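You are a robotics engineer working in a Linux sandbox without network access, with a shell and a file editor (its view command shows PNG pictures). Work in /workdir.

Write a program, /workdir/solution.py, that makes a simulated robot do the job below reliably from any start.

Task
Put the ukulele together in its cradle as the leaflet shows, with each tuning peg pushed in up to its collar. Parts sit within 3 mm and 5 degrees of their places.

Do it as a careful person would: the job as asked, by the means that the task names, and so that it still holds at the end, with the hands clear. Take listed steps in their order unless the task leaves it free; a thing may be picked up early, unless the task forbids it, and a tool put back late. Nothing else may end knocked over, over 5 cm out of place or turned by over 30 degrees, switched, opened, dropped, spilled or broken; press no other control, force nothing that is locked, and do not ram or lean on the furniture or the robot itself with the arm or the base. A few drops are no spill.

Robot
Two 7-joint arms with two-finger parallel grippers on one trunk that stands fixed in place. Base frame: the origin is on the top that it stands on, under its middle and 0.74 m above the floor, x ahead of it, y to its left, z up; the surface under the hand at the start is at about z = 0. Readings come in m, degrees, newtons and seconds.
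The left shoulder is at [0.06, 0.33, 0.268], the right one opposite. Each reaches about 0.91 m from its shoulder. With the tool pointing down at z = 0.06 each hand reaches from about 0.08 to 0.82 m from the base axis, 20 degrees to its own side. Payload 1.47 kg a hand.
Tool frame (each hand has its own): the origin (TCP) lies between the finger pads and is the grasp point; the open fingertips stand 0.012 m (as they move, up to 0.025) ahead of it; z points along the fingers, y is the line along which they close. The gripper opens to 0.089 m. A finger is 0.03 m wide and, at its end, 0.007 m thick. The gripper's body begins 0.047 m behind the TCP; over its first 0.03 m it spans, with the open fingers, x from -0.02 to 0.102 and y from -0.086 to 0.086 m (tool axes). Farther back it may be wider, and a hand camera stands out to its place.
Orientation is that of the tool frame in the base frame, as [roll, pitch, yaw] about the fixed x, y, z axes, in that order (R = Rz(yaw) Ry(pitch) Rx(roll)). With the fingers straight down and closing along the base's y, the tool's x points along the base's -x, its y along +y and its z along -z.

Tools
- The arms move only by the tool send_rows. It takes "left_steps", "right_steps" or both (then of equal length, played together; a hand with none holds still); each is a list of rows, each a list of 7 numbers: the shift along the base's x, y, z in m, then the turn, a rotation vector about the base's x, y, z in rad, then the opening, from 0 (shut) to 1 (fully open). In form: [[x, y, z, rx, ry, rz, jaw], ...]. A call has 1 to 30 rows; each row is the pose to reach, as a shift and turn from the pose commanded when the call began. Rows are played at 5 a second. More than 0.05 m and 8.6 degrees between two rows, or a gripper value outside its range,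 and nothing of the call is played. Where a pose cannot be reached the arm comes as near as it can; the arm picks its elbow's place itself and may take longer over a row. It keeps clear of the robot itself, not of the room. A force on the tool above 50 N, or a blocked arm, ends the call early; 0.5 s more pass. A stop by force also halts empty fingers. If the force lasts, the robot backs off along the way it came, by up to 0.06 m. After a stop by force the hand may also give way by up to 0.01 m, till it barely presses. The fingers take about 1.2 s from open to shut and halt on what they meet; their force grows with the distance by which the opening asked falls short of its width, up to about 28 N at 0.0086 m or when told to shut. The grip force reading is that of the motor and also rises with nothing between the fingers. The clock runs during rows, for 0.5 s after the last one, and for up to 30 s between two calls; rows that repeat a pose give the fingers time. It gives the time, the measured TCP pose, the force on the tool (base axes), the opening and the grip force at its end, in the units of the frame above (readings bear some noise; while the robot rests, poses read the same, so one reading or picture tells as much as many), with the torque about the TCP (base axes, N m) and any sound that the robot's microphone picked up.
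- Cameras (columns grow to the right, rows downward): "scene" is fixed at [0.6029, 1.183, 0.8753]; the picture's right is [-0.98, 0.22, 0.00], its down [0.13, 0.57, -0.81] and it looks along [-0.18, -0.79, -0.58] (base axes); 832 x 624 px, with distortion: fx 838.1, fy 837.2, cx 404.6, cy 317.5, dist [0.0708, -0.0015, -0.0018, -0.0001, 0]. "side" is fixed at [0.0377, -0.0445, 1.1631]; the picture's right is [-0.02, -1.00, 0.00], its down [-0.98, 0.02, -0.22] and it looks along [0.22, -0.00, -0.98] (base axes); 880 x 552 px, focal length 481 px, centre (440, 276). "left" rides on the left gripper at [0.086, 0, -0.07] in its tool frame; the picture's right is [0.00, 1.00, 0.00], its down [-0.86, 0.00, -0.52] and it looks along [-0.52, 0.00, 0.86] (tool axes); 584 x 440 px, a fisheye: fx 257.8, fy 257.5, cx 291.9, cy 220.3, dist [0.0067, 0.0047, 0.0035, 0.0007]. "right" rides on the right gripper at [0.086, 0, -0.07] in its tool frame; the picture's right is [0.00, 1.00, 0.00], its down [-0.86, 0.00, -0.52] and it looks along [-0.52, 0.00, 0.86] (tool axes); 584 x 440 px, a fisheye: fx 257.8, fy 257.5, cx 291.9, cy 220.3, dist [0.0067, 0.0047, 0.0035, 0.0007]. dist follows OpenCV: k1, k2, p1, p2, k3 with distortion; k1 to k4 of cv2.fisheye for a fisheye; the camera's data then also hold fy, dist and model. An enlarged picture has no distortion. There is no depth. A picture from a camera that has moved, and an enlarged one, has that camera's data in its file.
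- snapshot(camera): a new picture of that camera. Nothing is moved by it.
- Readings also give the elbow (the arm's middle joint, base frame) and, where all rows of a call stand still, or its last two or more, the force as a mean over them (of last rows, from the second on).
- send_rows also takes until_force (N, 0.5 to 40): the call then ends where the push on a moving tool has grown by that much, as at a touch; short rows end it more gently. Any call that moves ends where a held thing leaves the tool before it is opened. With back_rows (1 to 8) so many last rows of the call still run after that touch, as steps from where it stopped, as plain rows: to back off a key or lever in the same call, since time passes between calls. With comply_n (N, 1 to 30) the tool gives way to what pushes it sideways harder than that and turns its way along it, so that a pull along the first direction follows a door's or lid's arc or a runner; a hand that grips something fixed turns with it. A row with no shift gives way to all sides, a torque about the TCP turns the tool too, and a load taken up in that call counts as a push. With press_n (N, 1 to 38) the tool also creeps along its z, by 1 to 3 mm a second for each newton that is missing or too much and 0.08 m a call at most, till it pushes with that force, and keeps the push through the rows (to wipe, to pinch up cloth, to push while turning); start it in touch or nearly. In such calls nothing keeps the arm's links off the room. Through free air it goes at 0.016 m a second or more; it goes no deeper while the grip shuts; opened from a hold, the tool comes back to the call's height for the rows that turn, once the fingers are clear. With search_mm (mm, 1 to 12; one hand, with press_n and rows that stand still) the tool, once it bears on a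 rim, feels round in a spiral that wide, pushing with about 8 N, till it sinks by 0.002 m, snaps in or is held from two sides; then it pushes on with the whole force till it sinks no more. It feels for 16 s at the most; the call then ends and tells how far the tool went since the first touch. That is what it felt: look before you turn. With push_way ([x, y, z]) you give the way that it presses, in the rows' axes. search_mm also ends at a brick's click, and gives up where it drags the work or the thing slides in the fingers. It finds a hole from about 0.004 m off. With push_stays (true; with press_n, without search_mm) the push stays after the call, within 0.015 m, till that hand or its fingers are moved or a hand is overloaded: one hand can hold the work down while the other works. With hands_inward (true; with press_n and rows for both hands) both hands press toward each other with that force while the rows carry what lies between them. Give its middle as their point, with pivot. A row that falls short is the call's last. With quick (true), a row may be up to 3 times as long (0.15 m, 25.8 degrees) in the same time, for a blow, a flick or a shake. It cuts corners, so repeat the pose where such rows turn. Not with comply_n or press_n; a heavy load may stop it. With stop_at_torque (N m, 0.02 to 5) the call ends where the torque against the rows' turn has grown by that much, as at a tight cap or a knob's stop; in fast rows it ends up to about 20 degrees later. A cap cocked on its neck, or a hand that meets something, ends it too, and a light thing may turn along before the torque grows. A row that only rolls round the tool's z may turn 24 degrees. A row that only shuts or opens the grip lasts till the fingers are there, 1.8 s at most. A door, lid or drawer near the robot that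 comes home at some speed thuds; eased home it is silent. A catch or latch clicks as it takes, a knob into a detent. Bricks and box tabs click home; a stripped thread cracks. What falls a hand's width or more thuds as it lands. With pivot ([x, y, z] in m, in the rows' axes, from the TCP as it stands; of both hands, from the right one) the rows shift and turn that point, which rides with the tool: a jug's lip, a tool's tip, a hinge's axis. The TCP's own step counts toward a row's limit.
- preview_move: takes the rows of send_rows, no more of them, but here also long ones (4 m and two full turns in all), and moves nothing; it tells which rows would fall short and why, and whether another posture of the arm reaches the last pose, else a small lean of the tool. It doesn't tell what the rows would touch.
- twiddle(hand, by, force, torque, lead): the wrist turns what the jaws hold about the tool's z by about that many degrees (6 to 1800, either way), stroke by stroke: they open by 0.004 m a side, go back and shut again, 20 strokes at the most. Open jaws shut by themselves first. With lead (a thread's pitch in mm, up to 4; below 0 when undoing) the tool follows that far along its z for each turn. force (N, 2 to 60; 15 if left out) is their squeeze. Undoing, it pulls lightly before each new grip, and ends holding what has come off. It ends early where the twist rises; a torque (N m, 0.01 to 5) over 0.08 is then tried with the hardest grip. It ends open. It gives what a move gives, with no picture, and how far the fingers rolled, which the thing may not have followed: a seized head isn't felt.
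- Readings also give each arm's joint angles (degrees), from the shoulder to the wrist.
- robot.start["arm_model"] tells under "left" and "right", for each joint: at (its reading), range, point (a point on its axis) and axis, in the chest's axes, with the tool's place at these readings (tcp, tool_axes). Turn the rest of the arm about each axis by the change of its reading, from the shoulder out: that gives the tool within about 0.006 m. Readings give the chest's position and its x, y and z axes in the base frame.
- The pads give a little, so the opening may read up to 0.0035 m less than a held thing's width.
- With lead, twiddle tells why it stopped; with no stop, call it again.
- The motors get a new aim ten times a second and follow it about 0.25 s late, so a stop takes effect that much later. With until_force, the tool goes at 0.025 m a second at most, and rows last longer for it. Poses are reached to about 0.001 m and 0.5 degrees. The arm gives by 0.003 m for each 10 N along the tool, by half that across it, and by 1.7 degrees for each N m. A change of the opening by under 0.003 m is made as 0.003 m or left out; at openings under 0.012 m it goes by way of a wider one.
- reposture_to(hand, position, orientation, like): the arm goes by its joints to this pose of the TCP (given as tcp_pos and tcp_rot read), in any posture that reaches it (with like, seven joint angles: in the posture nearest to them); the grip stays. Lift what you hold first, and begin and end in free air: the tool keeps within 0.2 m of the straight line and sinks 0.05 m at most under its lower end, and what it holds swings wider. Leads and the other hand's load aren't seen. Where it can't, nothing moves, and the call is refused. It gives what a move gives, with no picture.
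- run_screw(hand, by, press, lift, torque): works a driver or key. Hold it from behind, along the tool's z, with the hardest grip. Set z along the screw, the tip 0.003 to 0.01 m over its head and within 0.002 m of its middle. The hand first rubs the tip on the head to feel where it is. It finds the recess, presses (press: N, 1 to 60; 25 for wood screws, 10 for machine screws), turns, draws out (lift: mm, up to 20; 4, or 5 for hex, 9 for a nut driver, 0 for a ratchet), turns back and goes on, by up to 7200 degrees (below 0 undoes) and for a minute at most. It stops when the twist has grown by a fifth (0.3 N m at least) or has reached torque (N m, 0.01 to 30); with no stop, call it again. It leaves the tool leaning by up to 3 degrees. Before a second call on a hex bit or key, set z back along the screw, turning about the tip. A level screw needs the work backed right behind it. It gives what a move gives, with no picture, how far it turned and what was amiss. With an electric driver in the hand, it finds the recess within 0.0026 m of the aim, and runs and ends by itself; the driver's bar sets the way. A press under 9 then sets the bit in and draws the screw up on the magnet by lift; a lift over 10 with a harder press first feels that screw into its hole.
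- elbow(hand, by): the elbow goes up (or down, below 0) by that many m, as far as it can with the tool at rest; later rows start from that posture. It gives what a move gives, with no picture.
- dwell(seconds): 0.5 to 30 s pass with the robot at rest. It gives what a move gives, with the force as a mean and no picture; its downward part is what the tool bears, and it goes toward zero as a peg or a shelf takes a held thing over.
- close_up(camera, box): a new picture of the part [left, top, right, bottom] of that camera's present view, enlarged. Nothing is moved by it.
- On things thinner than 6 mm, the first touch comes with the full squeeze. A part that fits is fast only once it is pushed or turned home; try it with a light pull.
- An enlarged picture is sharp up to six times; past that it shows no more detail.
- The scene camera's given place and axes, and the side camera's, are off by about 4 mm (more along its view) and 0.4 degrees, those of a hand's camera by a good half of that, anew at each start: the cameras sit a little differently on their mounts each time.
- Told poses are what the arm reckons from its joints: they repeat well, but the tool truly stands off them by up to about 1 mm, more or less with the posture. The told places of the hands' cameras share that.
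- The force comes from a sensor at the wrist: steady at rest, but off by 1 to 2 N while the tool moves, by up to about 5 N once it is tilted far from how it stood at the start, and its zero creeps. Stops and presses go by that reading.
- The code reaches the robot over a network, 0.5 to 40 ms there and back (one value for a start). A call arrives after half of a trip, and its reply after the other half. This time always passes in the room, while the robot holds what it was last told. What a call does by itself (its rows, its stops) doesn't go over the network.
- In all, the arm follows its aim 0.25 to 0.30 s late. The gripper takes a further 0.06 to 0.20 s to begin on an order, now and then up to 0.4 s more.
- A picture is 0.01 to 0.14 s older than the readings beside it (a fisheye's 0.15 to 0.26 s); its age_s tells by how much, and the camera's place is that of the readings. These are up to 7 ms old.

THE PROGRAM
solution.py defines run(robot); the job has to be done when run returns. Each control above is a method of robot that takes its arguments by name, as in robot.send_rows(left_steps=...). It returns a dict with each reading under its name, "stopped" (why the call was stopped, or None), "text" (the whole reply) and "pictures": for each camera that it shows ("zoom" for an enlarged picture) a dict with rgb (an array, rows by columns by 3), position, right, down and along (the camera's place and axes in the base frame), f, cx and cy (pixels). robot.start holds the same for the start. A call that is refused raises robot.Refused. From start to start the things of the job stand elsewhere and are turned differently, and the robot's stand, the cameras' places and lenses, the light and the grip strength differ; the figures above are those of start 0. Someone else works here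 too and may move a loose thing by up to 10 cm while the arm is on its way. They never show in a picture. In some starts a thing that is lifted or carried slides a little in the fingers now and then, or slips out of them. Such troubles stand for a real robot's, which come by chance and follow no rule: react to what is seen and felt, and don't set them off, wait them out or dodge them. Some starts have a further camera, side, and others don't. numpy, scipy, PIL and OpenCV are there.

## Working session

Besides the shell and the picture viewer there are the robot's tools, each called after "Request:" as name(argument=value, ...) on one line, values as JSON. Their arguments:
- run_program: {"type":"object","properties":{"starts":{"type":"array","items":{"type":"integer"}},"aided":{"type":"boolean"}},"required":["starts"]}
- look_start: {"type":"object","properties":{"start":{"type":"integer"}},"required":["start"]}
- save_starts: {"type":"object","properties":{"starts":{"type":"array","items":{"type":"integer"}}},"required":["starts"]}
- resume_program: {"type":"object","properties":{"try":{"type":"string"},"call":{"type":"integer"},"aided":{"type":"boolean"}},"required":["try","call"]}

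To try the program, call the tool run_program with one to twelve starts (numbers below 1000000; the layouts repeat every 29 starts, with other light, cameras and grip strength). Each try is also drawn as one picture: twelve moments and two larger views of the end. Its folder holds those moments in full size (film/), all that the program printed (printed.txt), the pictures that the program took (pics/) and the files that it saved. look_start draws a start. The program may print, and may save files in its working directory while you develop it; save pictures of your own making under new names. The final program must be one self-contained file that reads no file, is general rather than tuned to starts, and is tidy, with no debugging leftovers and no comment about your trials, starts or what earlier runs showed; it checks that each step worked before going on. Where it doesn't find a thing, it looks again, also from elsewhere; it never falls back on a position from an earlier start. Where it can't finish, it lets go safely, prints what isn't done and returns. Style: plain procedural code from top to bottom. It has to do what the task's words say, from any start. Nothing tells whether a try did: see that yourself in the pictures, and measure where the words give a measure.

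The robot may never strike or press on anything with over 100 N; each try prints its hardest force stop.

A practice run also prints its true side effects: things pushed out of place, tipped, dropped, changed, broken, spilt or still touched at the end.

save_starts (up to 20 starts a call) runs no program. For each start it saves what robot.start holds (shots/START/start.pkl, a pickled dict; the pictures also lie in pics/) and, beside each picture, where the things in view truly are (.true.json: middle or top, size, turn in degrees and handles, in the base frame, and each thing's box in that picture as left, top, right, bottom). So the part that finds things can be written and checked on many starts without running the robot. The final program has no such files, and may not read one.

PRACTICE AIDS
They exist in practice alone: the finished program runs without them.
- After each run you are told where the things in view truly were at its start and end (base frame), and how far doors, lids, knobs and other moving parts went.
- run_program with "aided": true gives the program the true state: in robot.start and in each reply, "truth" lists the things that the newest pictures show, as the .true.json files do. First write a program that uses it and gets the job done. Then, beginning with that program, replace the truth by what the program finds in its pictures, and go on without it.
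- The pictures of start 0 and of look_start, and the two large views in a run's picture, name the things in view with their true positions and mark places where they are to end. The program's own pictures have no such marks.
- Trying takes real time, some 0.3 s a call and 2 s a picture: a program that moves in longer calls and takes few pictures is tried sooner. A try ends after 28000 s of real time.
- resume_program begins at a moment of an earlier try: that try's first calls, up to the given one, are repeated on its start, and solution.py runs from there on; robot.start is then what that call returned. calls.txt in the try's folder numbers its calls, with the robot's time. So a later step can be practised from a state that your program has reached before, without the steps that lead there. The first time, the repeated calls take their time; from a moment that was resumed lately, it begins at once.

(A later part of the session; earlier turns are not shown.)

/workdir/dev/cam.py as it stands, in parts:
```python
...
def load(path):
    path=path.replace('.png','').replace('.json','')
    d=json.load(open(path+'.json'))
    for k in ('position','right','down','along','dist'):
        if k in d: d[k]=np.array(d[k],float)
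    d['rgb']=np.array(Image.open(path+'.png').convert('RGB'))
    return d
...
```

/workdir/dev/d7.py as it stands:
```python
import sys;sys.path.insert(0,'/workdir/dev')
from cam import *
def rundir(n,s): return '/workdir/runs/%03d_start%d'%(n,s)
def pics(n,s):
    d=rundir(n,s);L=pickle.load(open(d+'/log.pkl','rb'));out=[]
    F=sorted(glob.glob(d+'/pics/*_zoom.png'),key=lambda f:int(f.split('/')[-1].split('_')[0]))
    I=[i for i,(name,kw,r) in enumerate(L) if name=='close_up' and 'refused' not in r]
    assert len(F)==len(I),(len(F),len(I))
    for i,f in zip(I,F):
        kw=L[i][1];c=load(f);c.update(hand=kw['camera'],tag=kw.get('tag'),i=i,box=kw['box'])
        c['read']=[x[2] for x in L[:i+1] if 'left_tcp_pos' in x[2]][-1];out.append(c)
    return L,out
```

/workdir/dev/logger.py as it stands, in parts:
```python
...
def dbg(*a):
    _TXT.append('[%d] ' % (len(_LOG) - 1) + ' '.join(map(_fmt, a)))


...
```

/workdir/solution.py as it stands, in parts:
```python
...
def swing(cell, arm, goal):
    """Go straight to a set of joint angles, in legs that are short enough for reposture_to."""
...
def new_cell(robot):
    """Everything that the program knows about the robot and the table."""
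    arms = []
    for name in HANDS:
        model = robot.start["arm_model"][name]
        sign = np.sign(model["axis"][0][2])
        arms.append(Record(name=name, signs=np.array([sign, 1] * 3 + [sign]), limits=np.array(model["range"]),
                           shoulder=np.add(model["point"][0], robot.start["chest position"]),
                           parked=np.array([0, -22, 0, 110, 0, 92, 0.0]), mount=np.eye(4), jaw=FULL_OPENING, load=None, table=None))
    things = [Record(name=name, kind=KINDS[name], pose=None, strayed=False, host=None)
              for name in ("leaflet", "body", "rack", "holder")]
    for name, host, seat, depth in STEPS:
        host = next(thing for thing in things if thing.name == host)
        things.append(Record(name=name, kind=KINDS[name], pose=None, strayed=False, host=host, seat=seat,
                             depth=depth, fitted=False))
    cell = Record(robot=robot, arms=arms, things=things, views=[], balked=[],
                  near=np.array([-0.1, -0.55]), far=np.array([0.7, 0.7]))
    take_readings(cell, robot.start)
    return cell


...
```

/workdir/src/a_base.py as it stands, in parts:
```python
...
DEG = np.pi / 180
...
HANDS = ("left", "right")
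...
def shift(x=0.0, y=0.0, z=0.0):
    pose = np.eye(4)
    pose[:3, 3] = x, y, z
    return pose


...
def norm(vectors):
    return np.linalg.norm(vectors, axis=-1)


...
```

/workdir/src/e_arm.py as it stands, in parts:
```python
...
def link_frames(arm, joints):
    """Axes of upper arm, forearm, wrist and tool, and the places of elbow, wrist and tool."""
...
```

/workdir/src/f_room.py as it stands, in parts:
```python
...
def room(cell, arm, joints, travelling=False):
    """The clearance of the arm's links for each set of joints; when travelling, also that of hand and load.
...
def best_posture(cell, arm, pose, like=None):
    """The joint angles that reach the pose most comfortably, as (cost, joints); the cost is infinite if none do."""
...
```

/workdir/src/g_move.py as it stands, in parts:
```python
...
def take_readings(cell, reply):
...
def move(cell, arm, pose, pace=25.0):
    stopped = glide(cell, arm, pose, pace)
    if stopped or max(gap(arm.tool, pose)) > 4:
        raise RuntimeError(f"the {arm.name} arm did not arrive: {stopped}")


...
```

```bash
cd /workdir/runs && for s in 43 33; do grep -v found 010_start$s/dbg.txt | cut -c1-220; echo; done; tail -8 010_start31/dbg.txt | cut -c1-300
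```

```text
[36] table [-0.06 -0.57] [0.77 0.65]
[50] calibrated left 0.88 [1.08 1.36 2.4][-0.25 -0.23 -0.28] [319.26 180.29 59.78][0.0 -0.05 -89.98]
[64] calibrated right 0.91 [0.53 -2.03 0.62][-0.03 0.12 -0.01] [319.16 180.86 60.12][-0.01 -0.01 -89.61]
[64] plan brace left True 3.96 1.06 10 4.5 [0.0 0.0 12.8][180.0 0.0 -0.0] [81.0 16.0 -1.0 135.0 3.0 29.0 128.0]
[74] locate brace 0.8 [128.91 -103.22 16.31][3.38 -0.1 49.7] moved [0.42 2.74]
[74] plan brace left True 3.49 1.06 10 4.5 [0.0 0.0 12.8][180.0 0.0 -0.0] [77.0 17.0 3.0 133.0 2.0 33.0 128.0]
[76] settled 0 [-0.26 -0.34 0.15 0.02 0.02 -0.1]
[81] settled 3 [-0.57 -0.38 -0.19 0.02 0.02 0.4]
[83] grasped 10.0 10 [0.0 -0.1 -0.2]
[92] sight brace scores 0.9 0.89 0.97 host [-0.18 -0.51 -0.34 -0.06 -0.05 -0.39] part [-0.37 0.16 -1.55 0.0 -1.78 -0.08]
[95] sight brace scores 0.85 0.9 0.96 host [-0.15 -0.44 -0.18 -0.01 -0.01 -0.45] part [0.12 -0.42 -0.67 0.06 0.26 -0.04]
[99] settled 3 [-0.05 -0.07 0.22 0.17 0.02 0.19]
[100] SAYS stopped in row 15 (left hand): the force on the tool changed by as much as was asked; the commanded pose now lies on the row's line, as far along as the tool got
[100] fed 5.42 [-0.2 -0.1 0.5] [-0.17 -0.14 5.42 0.17 0.12 0.19]
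[101] pressed 5 4.32 [-1.8 0.8 6.1]
[102] pressed 12 4.32 [-3.9 1.8 11.2]
[103] pressed 22 -3.97 [-3.2 4.6 20.3]
[104] pressed 35 -30.17 [-3.8 8.7 35.1]
[105] eased -29.78 [3.1 0.2 0.8]
[110] sight brace scores 0.86 0.89 0.93 host [-0.71 -0.37 -0.12 -0.0 0.01 -0.15] part [-1.25 0.55 -3.08 4.31 -0.19 -0.35]
[110] RESULT brace 0.93 [-0.67 -0.6 2.97 4.29 0.15 0.18]
[112] plan neck left True 1.66 0.46 40.09 4.5 [85.0 0.0 13.84][180.0 0.0 -0.0] [44.0 29.0 -2.0 107.0 1.0 44.0 -48.0]
[121] locate neck 0.69 [473.72 39.6 49.27][0.8 -0.21 -89.94] moved [1.21 0.68]
[121] plan neck left True 1.26 0.46 40.09 4.5 [85.0 0.0 13.84][180.0 0.0 -0.0] [44.0 28.0 -2.0 107.0 1.0 43.0 -48.0]
[127] settled 3 [-0.31 -0.35 0.19 0.21 -0.1 -0.16]
[129] settled 1 [-0.22 -0.25 0.09 0.21 -0.0 -0.16]
[131] grasped 40.4 40.09 [0.1 0.5 -0.3]
[140] REFUSED close_up 485.715076749429 is not a number from 0 to 440
[140] TROUBLE 485.715076749429 is not a number from 0 to 440
[140] real 246.17 cpu 71.26

[36] table [-0.06 -0.57] [0.78 0.65]
[50] calibrated left 0.83 [-4.27 0.5 -1.37][-0.13 -0.29 0.08] [319.3 180.84 60.24][-0.09 0.1 -90.16]
[64] calibrated right 0.91 [2.27 -1.24 3.53][-0.11 -0.04 -0.03] [319.1 182.16 60.2][0.02 0.15 -89.57]
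[64] plan brace right True 4.51 1.95 10 4.5 [0.0 0.0 18.8][180.0 0.0 180.0] [-33.0 -4.0 7.0 164.0 -9.0 19.0 148.0]
[72] locate brace 0.83 [330.63 -466.59 14.91][-4.11 -0.21 14.53] moved [0.63 1.39]
[72] plan brace right True 4.15 1.95 10 4.5 [0.0 0.0 18.8][180.0 0.0 180.0] [-29.0 -5.0 2.0 165.0 -10.0 17.0 148.0]
[74] settled 0 [-0.03 0.08 0.4 -0.05 0.21 0.07]
[79] settled 3 [0.28 0.31 -0.36 0.08 -0.28 -0.03]
[81] grasped 10.1 10 [0.3 0.2 1.3]
[91] sight brace scores 0.88 0.77 0.96 host [0.48 -0.14 -0.12 0.11 -0.02 -0.02] part [-0.43 -0.7 -0.89 0.03 -1.04 -0.37]
[94] sight brace scores 0.9 0.78 0.97 host [0.28 -0.74 -0.23 0.11 0.0 -0.03] part [-0.11 0.3 -0.28 0.01 -0.36 0.01]
[98] settled 3 [-0.98 -0.5 -0.9 0.43 -0.09 0.38]
[99] SAYS stopped in row 15 (right hand): the force on the tool changed by as much as was asked; the commanded pose now lies on the row's line, as far along as the tool got
[99] fed 5.1 [-0.1 -0.1 1.1] [-0.08 0.54 5.1 0.13 0.0 0.07]
[100] pressed 5 4.6 [-0.7 -1.4 4.7]
[101] pressed 12 3.5 [-2.7 -4.6 12.4]
[102] pressed 22 3.3 [-4.2 -10.5 22.1]
[103] pressed 35 -18.49 [-3.1 -13.4 28.1]
[104] eased -18.3 [2.5 0.9 1.7]
[109] sight brace scores 0.87 0.74 0.86 host [-0.23 0.77 -0.06 0.09 0.03 0.16] part [-1.27 -1.14 -3.05 -2.39 -0.24 -0.23]
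[109] RESULT brace 0.86 [0.76 0.38 2.87 2.36 -0.23 -0.0]
[111] plan neck left True 1.67 0.46 40.09 4.5 [85.0 0.0 13.84][180.0 0.0 180.0] [44.0 28.0 -2.0 108.0 1.0 44.0 132.0]
[122] locate neck 0.62 [474.82 39.45 49.35][-0.12 0.06 -90.14] moved [2.19 0.91]
[122] plan neck left True 1.25 0.46 40.09 4.5 [85.0 0.0 13.84][180.0 0.0 180.0] [42.0 29.0 0.0 106.0 0.0 45.0 132.0]
[128] settled 3 [-0.68 0.46 0.31 -0.16 0.08 0.24]
[133] settled 3 [-0.73 -0.34 -0.49 0.04 -0.22 -0.16]
[135] grasped 40.3 40.09 [-0.2 0.5 0.5]
[144] REFUSED close_up 484.51353855519653 is not a number from 0 to 440
[144] TROUBLE 484.51353855519653 is not a number from 0 to 440
[144] real 253.62 cpu 72.53

[72] locate brace 0.83 [139.03 59.09 15.39][3.56 -0.17 97.25] moved [3.81 2.12]
[72] plan brace right True 2.48 1.06 10 4.5 [0.0 0.0 12.8][180.0 0.0 -0.0] [69.0 11.0 8.0 143.0 4.0 27.0 -24.0]
[74] settled 0 [0.22 0.38 -0.23 -0.05 -0.17 -0.35]
[75] settled 0 [0.08 0.45 -0.07 -0.05 -0.17 0.05]
[77] grasped 10.0 10 [-0.5 -0.1 -0.1]
[80] REFUSED reposture_to it found no way there; nothing moved
[80] TROUBLE it found no way there; nothing moved
[80] real 181.25 cpu 67.34
```

```bash
cd /workdir/dev && python3 show.py 10 43:74,95,110 && python3 - <<'E'
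import pickle,numpy as np
L=pickle.load(open('/workdir/runs/010_start31/log.pkl','rb'))
for i in (78,79,80):
    n,kw,r=L[i];print(i,n,{k:np.round(v,2).tolist() for k,v in kw.items() if k in('position','orientation','like')},r.get('right_joint angles'),r.get('left_joint angles'),r.get('right_tcp_pos'))
L=pickle.load(open('/workdir/runs/010_start43/log.pkl','rb'))
print([t for t in L[110][2].get('truth',[]) if 'brace' in t['name'] or 'body' in t['name']])
for i in range(96,106): print(i,L[i][2]['left_tcp_pos'],L[i][2]['left_tcp_rot'],L[i][2]['left_wrist_force'],L[i][2]['left_moment'],L[i][2]['left_grasp_force'],L[i][2]['clock'])
E
```

```text
78 send_rows {} [-34.7, -13.5, 113.4, 141.8, 26.9, 36.8, -40.4] [0.5, -21.9, -0.5, 109.9, 0.0, 92.0, -0.1] [0.1397, 0.0588, 0.0582]
79 send_rows {} [-34.8, 16.7, 113.3, 138.0, -15.6, 50.8, -7.7] [0.5, -21.9, -0.5, 109.9, 0.0, 92.0, -0.1] [0.1398, 0.059, 0.1462]
80 reposture_to {'position': [0.36, 0.09, 0.26], 'orientation': [173.59, -14.26, 37.01], 'like': [1.16, -1.85, 57.14, 115.77, -11.76, 54.85, 28.15]} None None None
[{'name': 'spruce brace', 'centre': [0.319, 0.2, 0.052], 'size': [0.01, 0.128, 0.016], 'yaw': -90.0, 'tilt': 0, 'foot_top_z': [0.044, 0.06]}, {'name': 'ukulele body', 'centre': [0.319, 0.18, 0.034], 'size': [0.24, 0.162, 0.052], 'yaw': -90.0, 'tilt': 0, 'foot_top_z': [0.008, 0.06]}]
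96 [0.3184, 0.1996, 0.0856] [-179.9, -1.5, 0.0] [-0.1, 0.2, -0.3] [-0.05, -0.02, -0.01] 28.4 162.1
97 [0.3184, 0.1996, 0.0845] [-179.9, -1.5, 0.0] [-0.1, 0.1, -0.5] [-0.03, -0.02, -0.01] 28.0 163.2
98 [0.3187, 0.2008, 0.0852] [179.6, -1.4, -0.5] [0.2, 0.1, -0.3] [-0.04, 0.03, 0.0] 27.2 164.3
99 [0.3183, 0.1998, 0.0854] [-179.9, -1.5, 0.0] [-0.1, 0.3, -0.7] [-0.05, -0.02, 0.0] 27.7 165.5
100 [0.3182, 0.1997, 0.0726] [-179.9, -1.4, 0.0] [-0.3, 0.2, -0.2] [-0.03, 0.0, 0.0] 27.4 169.0
101 [0.3184, 0.1997, 0.0715] [180.0, -1.2, -0.1] [-1.9, 1.1, 5.4] [0.01, 0.18, 0.0] 27.9 172.0
102 [0.3185, 0.1996, 0.0715] [-180.0, -1.3, -0.1] [-4.0, 2.1, 10.5] [0.05, 0.21, 0.0] 28.6 174.9
103 [0.3208, 0.1991, 0.0632] [179.9, -2.0, 0.0] [-3.3, 4.9, 19.6] [0.09, 0.03, -0.03] 27.9 177.9
104 [0.3226, 0.1992, 0.037] [179.4, -2.0, 0.0] [-3.9, 9.0, 34.4] [-0.03, 0.3, -0.04] 25.5 180.8
105 [0.3203, 0.1995, 0.0374] [179.8, -1.7, 0.2] [3.0, 0.5, 0.1] [-0.01, 0.0, 0.09] 27.2 183.4
```

View /workdir/tmp/a.png

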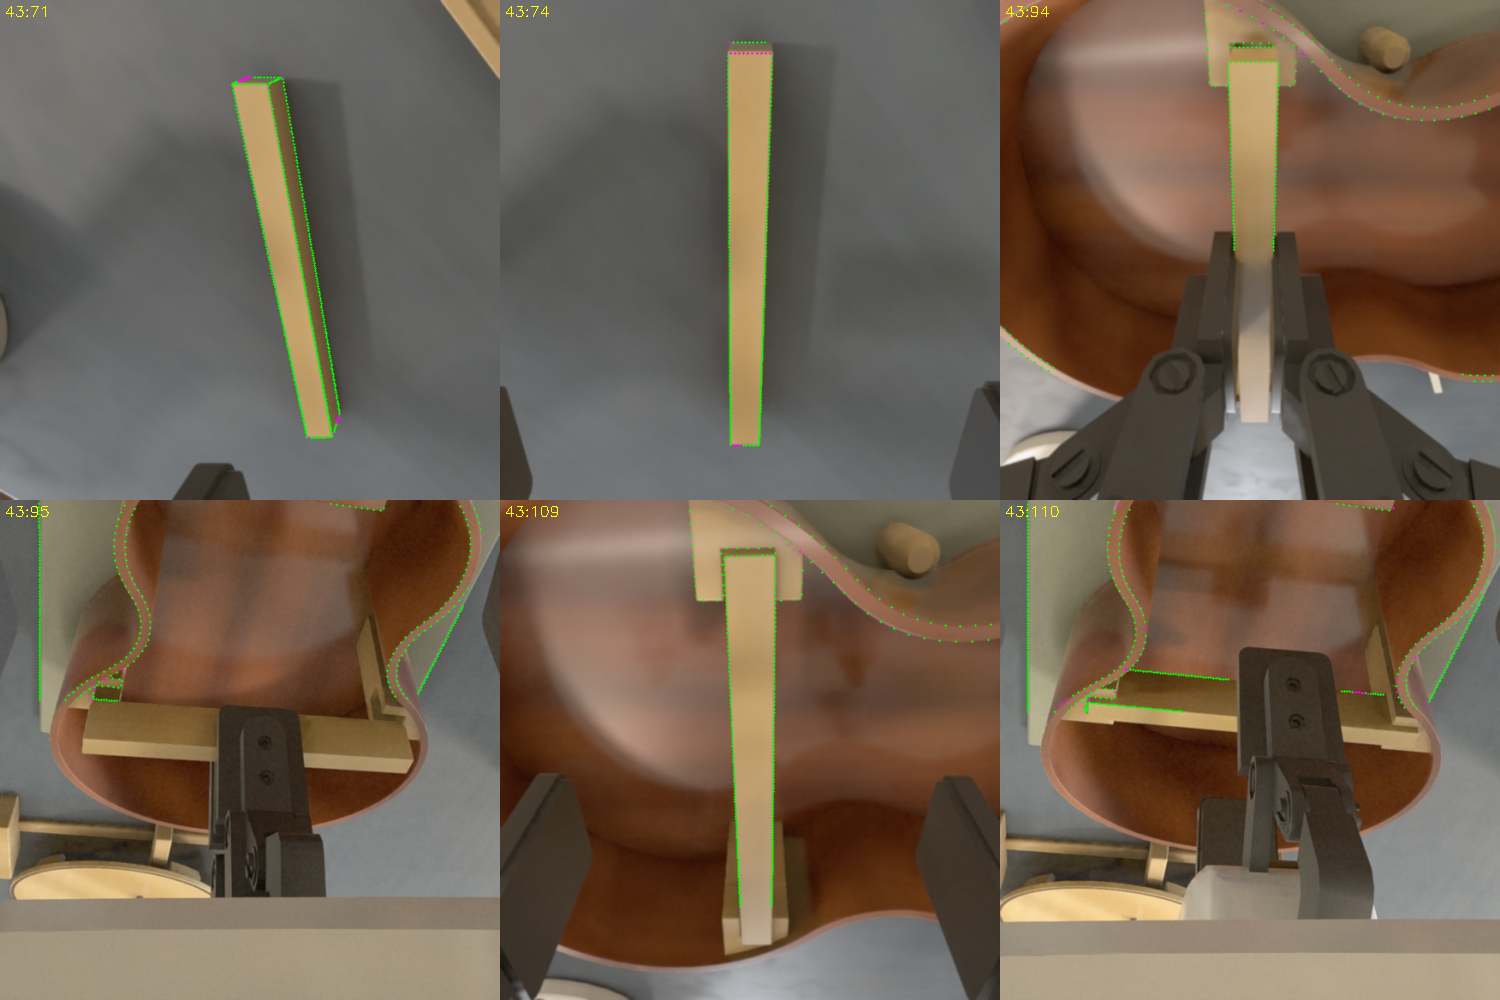

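```bash
cd /workdir/dev && cat > lg.py <<'E'
# lg.py run start from to [hand]: prints the calls
import sys,pickle,numpy as np
n,s,a,b=map(int,sys.argv[1:5]);L=pickle.load(open('/workdir/runs/%03d_start%d/log.pkl'%(n,s),'rb'))
f=lambda x,d=0:' '.join(f'{v:.{d}f}' for v in x)
for i in range(a,min(b+1,len(L))):
    name,kw,r=L[i]
    if name=='close_up': continue
    h=kw.get('hand') or ('left' if 'left_steps' in kw else 'right' if 'right_steps' in kw else None)
    if h is None and len(sys.argv)>5: h=sys.argv[5]
    if h is None: continue
    o={k:v for k,v in kw.items() if k not in('hand','position','orientation','like','push_way') and 'steps' not in k}
    t=f'{i} {name[:4]} {h[0]} '+(f"like[{f(kw['like'])}] " if 'like' in kw else f"n{len(kw[h+'_steps'])}[{f(np.array(kw[h+'_steps'][-1][:3])*1e3,1)}] " if name=='send_rows' else '')+(str(o) if o else '')
    if 'refused' in r: print(t,'REFUSED',r['refused'][:60]);continue
    print(t,f"p[{f(np.array(r[h+'_tcp_pos'])*1e3,1)}]",f"q[{f(r[h+'_joint angles'])}]" if '-f' not in sys.argv else f"r[{f(r[h+'_tcp_rot'],1)}] F[{f(r[h+'_wrist_force'],1)}] M[{f(r[h+'_moment'],2)}] o{r[h+'_opening']*1e3:.1f}",(r.get('stopped') or '')[:50])
E
python3 lg.py 10 31 64 80; python3 - <<'E'
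import pickle
L=pickle.load(open('/workdir/runs/010_start31/log.pkl','rb'))
print(L[79][2]['text'])
E
```

```text
65 send r n3[0.0 0.0 0.0]  p[294.6 129.8 260.5] q[67 8 -4 102 1 70 -48] 
66 repo r like[-11 2 80 134 -1 47 -28]  p[210.9 70.2 131.4] q[-3 1 72 134 1 47 -29] 
68 send r n3[-0.2 0.3 -0.2]  p[210.9 70.4 131.4] q[-3 1 72 134 1 47 -29] 
70 send r n5[-70.4 -8.8 -0.2]  p[139.9 61.8 131.4] q[5 -16 72 139 22 48 -36] 
71 send r n4[0.6 -0.2 -47.4]  p[140.6 61.6 83.7] q[-23 -7 102 142 14 38 -30] 
73 send r n3[0.0 0.0 0.0]  p[140.6 61.6 83.6] q[-23 -7 102 142 14 38 -30] 
74 send r n4[0.6 -2.3 -33.5]  p[141.4 59.7 49.9] q[-38 -16 117 142 30 36 -42] 
75 send r n11[-1.6 -0.5 -21.7] {'until_force': 6} p[139.9 59.6 28.1] q[-43 -20 123 141 37 34 -48] 
76 send r n3[0.0 0.0 0.0]  p[139.9 59.5 28.1] q[-43 -20 123 141 37 34 -48] 
77 send r n3[0.0 0.0 0.0]  p[139.9 59.5 28.1] q[-43 -20 123 141 37 34 -48] 
78 send r n7[0.0 0.0 30.0]  p[139.7 58.8 58.2] q[-35 -14 113 142 27 37 -40] 
79 send r n6[0.0 0.0 87.9]  p[139.8 59.0 146.2] q[-35 17 113 138 -16 51 -8] 
80 repo r like[1 -2 57 116 -12 55 28]  REFUSED it found no way there; nothing moved
clock: 142.7
left_tcp_pos: [0.4147, 0.33, 0.4018]
left_tcp_rot: [179.8, 0.1, -0.1]
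left_wrist_force: [-0.2, 0.1, 0.4]
left_mean force: [-0.19, 0.18, 0.34]
left_moment: [-0.04, -0.03, 0.0]
left_opening: 0.0887
left_grasp_force: 0.1
left_joint angles: [0.5, -21.9, -0.5, 109.9, 0.0, 92.0, -0.1]
left_elbow: [-0.0, 0.331, 0.5592]
right_tcp_pos: [0.1398, 0.059, 0.1462]
right_tcp_rot: [-176.6, -0.1, 97.3]
right_wrist_force: [-0.3, 0.0, -0.2]
right_mean force: [-0.23, -0.32, -0.02]
right_moment: [0.0, -0.04, 0.0]
right_opening: 0.01
right_grasp_force: 27.8
right_joint angles: [-34.8, 16.7, 113.3, 138.0, -15.6, 50.8, -7.7]
right_elbow: [0.1412, -0.3269, 0.555]
right joints allow a turn about the tool's z of: [190.0, -200.0]
chest position: [-0.0001, -0.0001, 0.2679]
chest axes: [[1.0, 0.0, 0.0], [0.0, 1.0, 0.0], [0.0, 0.0, 1.0]]
```

View /workdir/runs/010_start31/film.png

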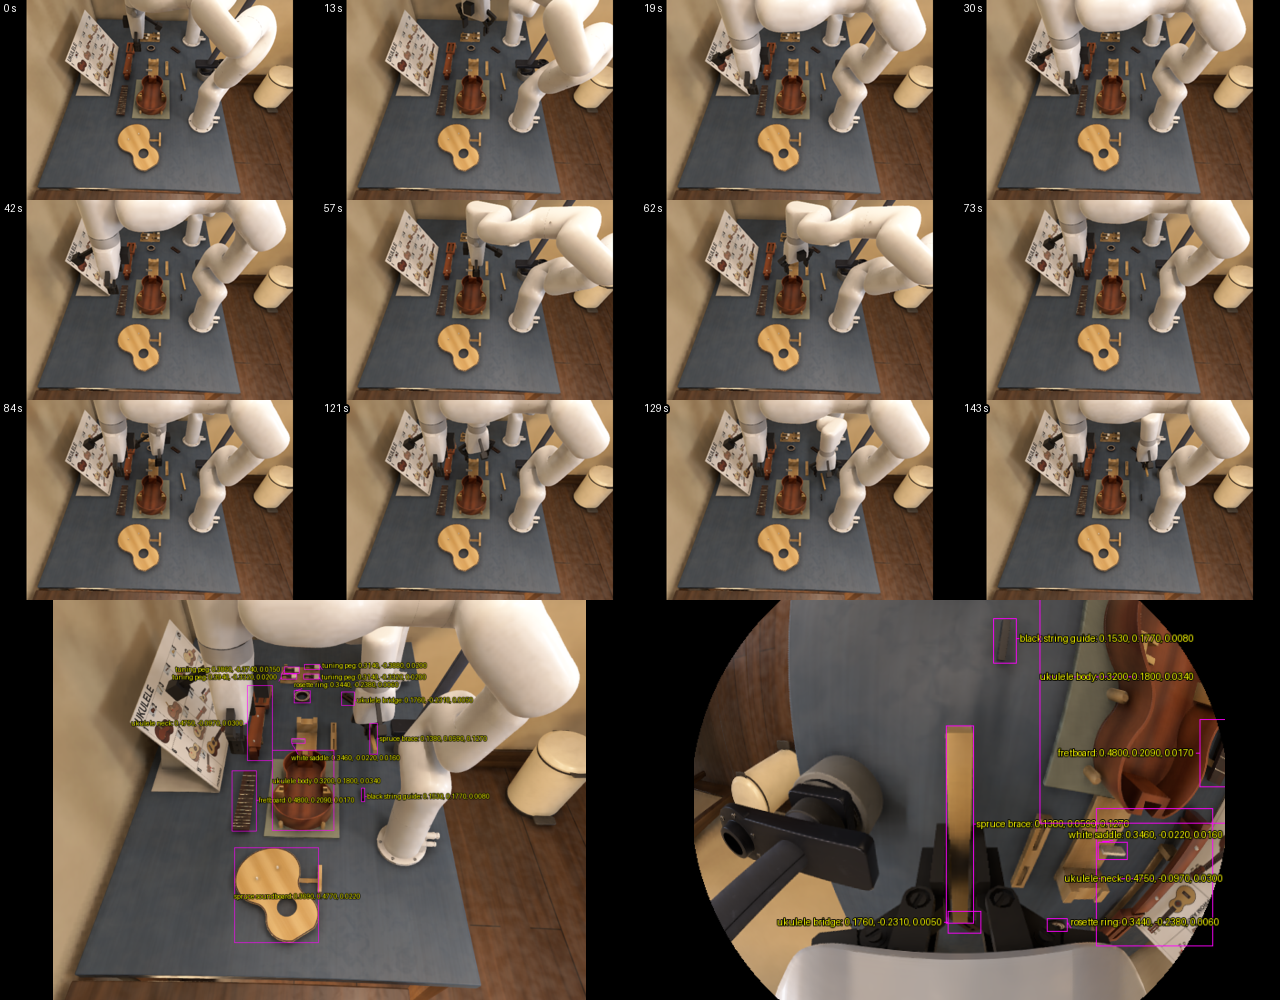

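```bash
cd /workdir && cat > dev/xbuild.sh <<'E'
#!/bin/bash
# xbuild.sh exp.py: src + an experiment (redefining run) + logger -> solution.py
cd /workdir; cat src/*.py "$1" dev/logger.py > solution.py; python3 -m py_compile solution.py && rm -rf __pycache__
E
chmod +x dev/xbuild.sh; cat > tmp/x1.py <<'E'


def run(robot):
    import pickle
    robot.start.setdefault('arm_model', ARM)
    cell = new_cell(robot)
    a = cell.arms[1]; a.jaw = 0
    q0 = a.joints.copy(); q1 = np.array([1.16, -1.85, 57.14, 115.77, -11.76, 54.85, 28.15])
    def go(q, tag):
        try:
            swing(cell, a, q); dbg(tag, 'ok', q.round(), a.joints.round()); return True
        except robot.Refused as e:
            dbg(tag, 'no', q.round()); return False
    for s in (1, .9, .75, .5, .25, .1, 1.2, 1.5):
        if go(q0 + s * (q1 - q0), s): go(q0, 'back')
    for j in range(7):
        q = q1.copy(); q[j] = q0[j]
        if go(q, 'j%d' % j): go(q0, 'back')
    go(a.parked, 'park')
E
python3 - <<'E'
import pickle
s=pickle.load(open('/workdir/runs/010_start31/log.pkl','rb'))[0][2]
open('/workdir/tmp/x1.py','a').write('\nARM='+repr(s['arm_model'])+'\n')
E
dev/xbuild.sh tmp/x1.py; sed -n 76,84p runs/010_start31/calls.txt | cut -c1-150
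```

```text
76 137.7 s send_rows
77 138.9 s send_rows
78 140.8 s send_rows
79 142.7 s send_rows
```

Request:
resume_program(try="010_start31", call=79)

```text
start 31: the program ran to its end; ended at 154 s after 20 calls; force stops 0; side effects: uk brace is still touched; picture: runs/011_start31/film.png
truly, at the start (base frame, m): spruce brace middle [0.138, 0.059, 0.008], turned -173.0 degrees; ukulele neck middle [0.475, -0.097, 0.03], turned -90.0 degrees; spruce soundboard middle [0.369, 0.477, 0.022], turned 123.0 degrees; rosette ring middle [0.344, -0.238, 0.006], turned 64.0 degrees; ukulele bridge middle [0.176, -0.231, 0.005], turned -136.0 degrees; fretboard middle [0.48, 0.209, 0.017], turned -90.0 degrees; white saddle middle [0.346, -0.022, 0.016], turned 89.0 degrees; black string guide middle [0.153, 0.177, 0.008], turned 1.0 degrees; tuning peg middle [0.314, -0.332, 0.02], turned -90.0 degrees; tuning peg middle [0.394, -0.332, 0.02], turned -90.0 degrees; tuning peg middle [0.314, -0.388, 0.02], turned -90.0 degrees; tuning peg middle [0.386, -0.374, 0.015], turned -89.0 degrees; ukulele body middle [0.32, 0.18, 0.034], turned -90.0 degrees; leaflet middle [0.66, -0.032, 0.133], turned -89.0 degrees
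truly, at the end (base frame, m): spruce brace middle [0.138, 0.059, 0.127], turned -173.0 degrees; ukulele neck middle [0.475, -0.097, 0.03], turned -90.0 degrees; spruce soundboard middle [0.369, 0.477, 0.022], turned 123.0 degrees; rosette ring middle [0.344, -0.238, 0.006], turned 64.0 degrees; ukulele bridge middle [0.176, -0.231, 0.005], turned -136.0 degrees; fretboard middle [0.48, 0.209, 0.017], turned -90.0 degrees; white saddle middle [0.346, -0.022, 0.016], turned 89.0 degrees; black string guide middle [0.153, 0.177, 0.008], turned 1.0 degrees; tuning peg middle [0.314, -0.332, 0.02], turned -90.0 degrees; tuning peg middle [0.394, -0.332, 0.02], turned -90.0 degrees; tuning peg middle [0.314, -0.388, 0.02], turned -90.0 degrees; tuning peg middle [0.386, -0.374, 0.015], turned -89.0 degrees; ukulele body middle [0.32, 0.18, 0.034], turned -90.0 degrees
```

```bash
cd /workdir/runs; d=$(ls -d 011*); cat $d/dbg.txt | grep -v REFUSED | cut -c1-200
```

```text
[1] 1 no [1.0 -2.0 57.0 116.0 -12.0 55.0 28.0]
[2] 0.9 no [-2.0 0.0 63.0 118.0 -12.0 54.0 25.0]
[3] 0.75 no [-8.0 3.0 71.0 121.0 -13.0 54.0 19.0]
[4] 0.5 ok [-17.0 7.0 85.0 127.0 -14.0 53.0 10.0] [-16.0 7.0 84.0 127.0 -13.0 53.0 10.0]
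[5] back ok [-35.0 17.0 113.0 138.0 -16.0 51.0 -8.0] [-35.0 17.0 113.0 138.0 -16.0 51.0 -8.0]
[6] 0.25 ok [-26.0 12.0 99.0 132.0 -15.0 52.0 1.0] [-24.0 13.0 98.0 132.0 -16.0 52.0 2.0]
[7] back ok [-35.0 17.0 113.0 138.0 -16.0 51.0 -8.0] [-33.0 18.0 112.0 138.0 -18.0 51.0 -6.0]
[8] 0.1 ok [-31.0 15.0 108.0 136.0 -15.0 51.0 -4.0] [-30.0 16.0 107.0 136.0 -17.0 51.0 -3.0]
[9] back ok [-35.0 17.0 113.0 138.0 -16.0 51.0 -8.0] [-32.0 18.0 111.0 138.0 -18.0 51.0 -6.0]
[10] 1.2 no [8.0 -6.0 46.0 111.0 -11.0 56.0 35.0]
[11] 1.5 no [19.0 -11.0 29.0 105.0 -10.0 57.0 46.0]
[12] j0 no [-35.0 -2.0 57.0 116.0 -12.0 55.0 28.0]
[13] j1 ok [1.0 17.0 57.0 116.0 -12.0 55.0 28.0] [0.0 17.0 58.0 116.0 -12.0 55.0 28.0]
[14] back ok [-35.0 17.0 113.0 138.0 -16.0 51.0 -8.0] [-32.0 18.0 111.0 138.0 -18.0 51.0 -6.0]
[15] j2 no [1.0 -2.0 113.0 116.0 -12.0 55.0 28.0]
[16] j3 no [1.0 -2.0 57.0 138.0 -12.0 55.0 28.0]
[17] j4 no [1.0 -2.0 57.0 116.0 -16.0 55.0 28.0]
[18] j5 no [1.0 -2.0 57.0 116.0 -12.0 51.0 28.0]
[19] j6 no [1.0 -2.0 57.0 116.0 -12.0 55.0 -8.0]
[20] park no [0.0 -22.0 0.0 110.0 0.0 92.0 0.0]
[20] real 11.19 cpu 0.06
```

```bash
cd /workdir/dev && cat > k2.py <<'E'
from live import *
import pickle
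st=pickle.load(open('/workdir/runs/010_start31/log.pkl','rb'))[0][2]
cell=new_cell(Record(start=st))
def rep(L,only=None):
  last=L[0][2]
  for i,(n,kw,r) in enumerate(L):
    if n=='reposture_to':
        take_readings(cell,last);a=cell.arms[HANDS.index(kw['hand'])];P=np.linspace(a.joints,kw['like'],30)
        (_,_,_,ax),(el,wr,pl)=link_frames(a,P);t=np.arccos(-ax[:,2,2].clip(-1,1))/DEG
        if only is None or P[0,1]*P[-1,1]<0 or abs(P[-1,1])<6: print(i,'NO ' if 'refused' in r else 'ok ',P[0,:3].round(),P[-1,:3].round(),'tilt',t[[0,-1]].round(),t.max().round(),'z',pl[[0,-1],2].round(2),'stray',norm(pl-np.linspace(pl[0],pl[-1],30)).max().round(2),'room',(room(cell,a,P,True).min()*1e3).round())
    if 'left_tcp_pos' in r: last=r
rep(pickle.load(open('/workdir/runs/011_start31/log.pkl','rb')))
print();rep(pickle.load(open('/workdir/runs/010_start43/log.pkl','rb')),1)
E
python3 k2.py
```

```text
1 NO  [-35.  17. 113.] [ 1. -2. 57.] tilt [ 3. 16.] 16.0 z [0.15 0.26] stray 0.04 room 55.0
2 NO  [-35.  17. 113.] [-2.  0. 63.] tilt [ 3. 13.] 13.0 z [0.15 0.24] stray 0.03 room 55.0
3 NO  [-35.  17. 113.] [-8.  3. 71.] tilt [3. 9.] 9.0 z [0.15 0.2 ] stray 0.02 room 55.0
4 ok  [-35.  17. 113.] [-17.   7.  85.] tilt [3. 3.] 3.0 z [0.15 0.17] stray 0.01 room 55.0
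5 ok  [-16.   7.  84.] [-35.  17. 113.] tilt [4. 3.] 4.0 z [0.17 0.15] stray 0.01 room 54.0
6 ok  [-35.  17. 113.] [-26.  12.  99.] tilt [3. 1.] 3.0 z [0.15 0.15] stray 0.0 room 54.0
7 ok  [-24.  13.  98.] [-35.  17. 113.] tilt [2. 3.] 3.0 z [0.15 0.15] stray 0.0 room 55.0
8 ok  [-33.  18. 112.] [-31.  15. 108.] tilt [3. 3.] 3.0 z [0.15 0.15] stray 0.0 room 54.0
9 ok  [-30.  16. 107.] [-35.  17. 113.] tilt [3. 3.] 3.0 z [0.15 0.15] stray 0.0 room 55.0
10 NO  [-32.  18. 111.] [ 8. -6. 46.] tilt [ 3. 22.] 22.0 z [0.15 0.33] stray 0.06 room 53.0
11 NO  [-32.  18. 111.] [ 19. -11.  29.] tilt [ 3. 32.] 32.0 z [0.15 0.44] stray 0.1 room 53.0
12 NO  [-32.  18. 111.] [-35.  -2.  57.] tilt [ 3. 16.] 16.0 z [0.15 0.26] stray 0.07 room 53.0
13 ok  [-32.  18. 111.] [ 1. 17. 57.] tilt [3. 4.] 6.0 z [0.15 0.17] stray 0.01 room 55.0
14 ok  [ 0. 17. 58.] [-35.  17. 113.] tilt [5. 3.] 6.0 z [0.17 0.15] stray 0.02 room 55.0
15 NO  [-32.  18. 111.] [  1.  -2. 113.] tilt [ 3. 15.] 15.0 z [0.15 0.25] stray 0.04 room -56.0
16 NO  [-32.  18. 111.] [ 1. -2. 57.] tilt [ 3. 16.] 16.0 z [0.15 0.11] stray 0.03 room 3.0
17 NO  [-32.  18. 111.] [ 1. -2. 57.] tilt [ 3. 18.] 18.0 z [0.15 0.27] stray 0.04 room 54.0
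18 NO  [-32.  18. 111.] [ 1. -2. 57.] tilt [ 3. 18.] 18.0 z [0.15 0.27] stray 0.04 room 55.0
19 NO  [-32.  18. 111.] [ 1. -2. 57.] tilt [ 3. 16.] 16.0 z [0.15 0.26] stray 0.04 room 54.0
20 NO  [-32.  18. 111.] [  0. -22.   0.] tilt [3. 0.] 17.0 z [0.15 0.4 ] stray 0.14 room 38.0

1 ok  [31.  9. 10.] [27. -7.  5.] tilt [0. 0.] 0.0 z [0.31 0.42] stray 0.01 room 160.0
17 ok  [-56. -26.  44.] [23. -4.  5.] tilt [0. 0.] 4.0 z [0.27 0.42] stray 0.03 room 101.0
29 ok  [ 64. -32.   3.] [ 67.  -2. -67.] tilt [0. 0.] 9.0 z [0.42 0.42] stray 0.08 room 55.0
53 ok  [ -0. -22.   0.] [ 73.   8. -10.] tilt [0. 0.] 1.0 z [0.4  0.26] stray 0.08 room 104.0
65 ok  [66.  8. -3.] [  0. -22.   0.] tilt [0. 0.] 0.0 z [0.26 0.4 ] stray 0.08 room 94.0
68 ok  [  0. -22.   0.] [74. 11.  1.] tilt [0. 1.] 1.0 z [0.4  0.13] stray 0.12 room 40.0
86 ok  [73.  2.  7.] [ 28. -30.  -2.] tilt [4. 0.] 4.0 z [0.14 0.15] stray 0.06 room 54.0
89 ok  [  0. -22.  -0.] [55.  7. -3.] tilt [0. 0.] 0.0 z [0.4  0.14] stray 0.07 room 50.0
111 ok  [54.  7. -2.] [  0. -22.   0.] tilt [0. 0.] 0.0 z [0.14 0.4 ] stray 0.07 room 50.0
115 ok  [ 28. -30.  -0.] [39. 12. 10.] tilt [2. 0.] 2.0 z [0.13 0.15] stray 0.03 room 40.0
134 ok  [35. 19.  8.] [51. -2.  2.] tilt [1. 0.] 1.0 z [0.17 0.17] stray 0.01 room 84.0
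137 ok  [  0. -22.  -0.] [31.  3. -7.] tilt [0. 0.] 1.0 z [0.4  0.14] stray 0.04 room 50.0
```

```bash
cd /workdir && python3 - <<'E'
s=open('tmp/x1.py').read()
a=s.index('    for s in (1, .9');b=s.index('\nARM=')
s=s[:a]+'''    go(np.array([1, 17, 57, 116, -12, 55, 28.]), 'j1')
    move(cell, a, shift(0,-.05,.1) @ a.tool)
    for a in cell.arms:
        q0 = a.joints.copy()
        for d in (8, 12, 20, 40, 60):
            q = q0.copy(); q[5] -= d * (1 if a.name == 'right' else -.7)
            if go(q, a.name + ' d%d' % d): go(q0, 'back')
    c, q = best_posture(cell, a, a.tool); go(q, 'natural')
    go(a.parked, 'park')
'''+s[b:]
open('tmp/x1.py','w').write(s)
E
dev/xbuild.sh tmp/x1.py
```

```text
(no output)
```

Request:
resume_program(try="010_start31", call=79)

```text
start 31: the program ran to its end; ended at 176 s after 24 calls; force stops 0; side effects: uk brace is still touched; picture: runs/012_start31/film.png
truly, at the start (base frame, m): spruce brace middle [0.138, 0.059, 0.008], turned -173.0 degrees; ukulele neck middle [0.475, -0.097, 0.03], turned -90.0 degrees; spruce soundboard middle [0.369, 0.477, 0.022], turned 123.0 degrees; rosette ring middle [0.344, -0.238, 0.006], turned 64.0 degrees; ukulele bridge middle [0.176, -0.231, 0.005], turned -136.0 degrees; fretboard middle [0.48, 0.209, 0.017], turned -90.0 degrees; white saddle middle [0.346, -0.022, 0.016], turned 89.0 degrees; black string guide middle [0.153, 0.177, 0.008], turned 1.0 degrees; tuning peg middle [0.314, -0.332, 0.02], turned -90.0 degrees; tuning peg middle [0.394, -0.332, 0.02], turned -90.0 degrees; tuning peg middle [0.314, -0.388, 0.02], turned -90.0 degrees; tuning peg middle [0.386, -0.374, 0.015], turned -89.0 degrees; ukulele body middle [0.32, 0.18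, 0.034], turned -90.0 degrees; leaflet middle [0.66, -0.032, 0.133], turned -89.0 degrees
truly, at the end (base frame, m): spruce brace middle [0.414, -0.329, 0.382], turned 90.0 degrees; ukulele neck middle [0.475, -0.097, 0.03], turned -90.0 degrees; spruce soundboard middle [0.369, 0.477, 0.022], turned 123.0 degrees; rosette ring middle [0.344, -0.238, 0.006], turned 64.0 degrees; ukulele bridge middle [0.176, -0.231, 0.005], turned -136.0 degrees; fretboard middle [0.48, 0.209, 0.017], turned -90.0 degrees; white saddle middle [0.346, -0.022, 0.016], turned 89.0 degrees; black string guide middle [0.153, 0.177, 0.008], turned 1.0 degrees; tuning peg middle [0.314, -0.332, 0.02], turned -90.0 degrees; tuning peg middle [0.394, -0.332, 0.02], turned -90.0 degrees; tuning peg middle [0.314, -0.388, 0.02], turned -90.0 degrees; tuning peg middle [0.386, -0.374, 0.015], turned -89.0 degrees; ukulele body middle [0.32, 0.18, 0.034], turned -90.0 degrees
```

```bash
cd /workdir/dev; sed -i 's/011_start31/012_start31/; /010_start43/d' k2.py; python3 k2.py
```

```text
1 ok  [-35.  17. 113.] [ 1. 17. 57.] tilt [3. 4.] 6.0 z [0.15 0.16] stray 0.02 room 55.0
3 ok  [  0. -22.  -0.] [  0. -22.  -0.] tilt [0. 6.] 6.0 z [0.4 0.4] stray 0.0 room 153.0
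4 ok  [  0. -22.  -1.] [  0. -22.  -0.] tilt [6. 0.] 6.0 z [0.4 0.4] stray 0.0 room 154.0
5 ok  [  0. -22.  -1.] [  0. -22.  -0.] tilt [0. 8.] 8.0 z [0.4  0.39] stray 0.0 room 153.0
6 ok  [  0. -22.  -0.] [  0. -22.  -0.] tilt [8. 0.] 8.0 z [0.39 0.4 ] stray 0.0 room 153.0
7 ok  [  0. -22.  -0.] [  0. -22.  -0.] tilt [ 0. 14.] 14.0 z [0.4  0.39] stray 0.0 room 153.0
8 ok  [  0. -22.  -0.] [  0. -22.  -0.] tilt [14.  0.] 14.0 z [0.39 0.4 ] stray 0.0 room 153.0
9 ok  [  0. -22.  -0.] [  0. -22.  -0.] tilt [ 0. 28.] 28.0 z [0.4  0.39] stray 0.01 room 153.0
10 ok  [  0. -22.  -0.] [  0. -22.  -0.] tilt [28.  0.] 28.0 z [0.4 0.4] stray 0.01 room 153.0
11 ok  [  0. -22.  -1.] [  0. -22.  -0.] tilt [ 0. 42.] 42.0 z [0.4  0.41] stray 0.02 room 150.0
12 ok  [  0. -22.  -0.] [  0. -22.  -0.] tilt [42.  0.] 42.0 z [0.41 0.4 ] stray 0.02 room 149.0
13 ok  [-10.  -6.  58.] [-10.  -6.  58.] tilt [4. 8.] 8.0 z [0.26 0.28] stray 0.0 room 133.0
14 ok  [-10.  -6.  58.] [-10.  -6.  58.] tilt [8. 4.] 8.0 z [0.27 0.26] stray 0.0 room 132.0
15 ok  [-10.  -6.  58.] [-10.  -6.  58.] tilt [ 5. 12.] 12.0 z [0.26 0.28] stray 0.0 room 122.0
16 ok  [-9. -6. 58.] [-10.  -6.  58.] tilt [12.  4.] 12.0 z [0.28 0.26] stray 0.0 room 123.0
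17 ok  [-9. -6. 57.] [-10.  -6.  58.] tilt [ 4. 20.] 20.0 z [0.26 0.3 ] stray 0.0 room 106.0
18 ok  [-8. -6. 57.] [-10.  -6.  58.] tilt [20.  4.] 20.0 z [0.3  0.26] stray 0.0 room 105.0
19 ok  [-8. -6. 56.] [-10.  -6.  58.] tilt [ 5. 40.] 40.0 z [0.26 0.37] stray 0.02 room 91.0
20 ok  [-7. -5. 56.] [-10.  -6.  58.] tilt [39.  4.] 39.0 z [0.37 0.26] stray 0.02 room 91.0
21 ok  [-10.  -6.  58.] [-10.  -6.  58.] tilt [ 4. 59.] 59.0 z [0.26 0.45] stray 0.03 room 75.0
22 ok  [-9. -6. 58.] [-10.  -6.  58.] tilt [60.  4.] 60.0 z [0.45 0.26] stray 0.03 room 75.0
23 ok  [-6. -6. 55.] [30. -3. 20.] tilt [4. 4.] 4.0 z [0.26 0.26] stray 0.0 room 149.0
24 ok  [29. -3. 21.] [  0. -22.   0.] tilt [4. 0.] 4.0 z [0.26 0.4 ] stray 0.05 room 144.0
```

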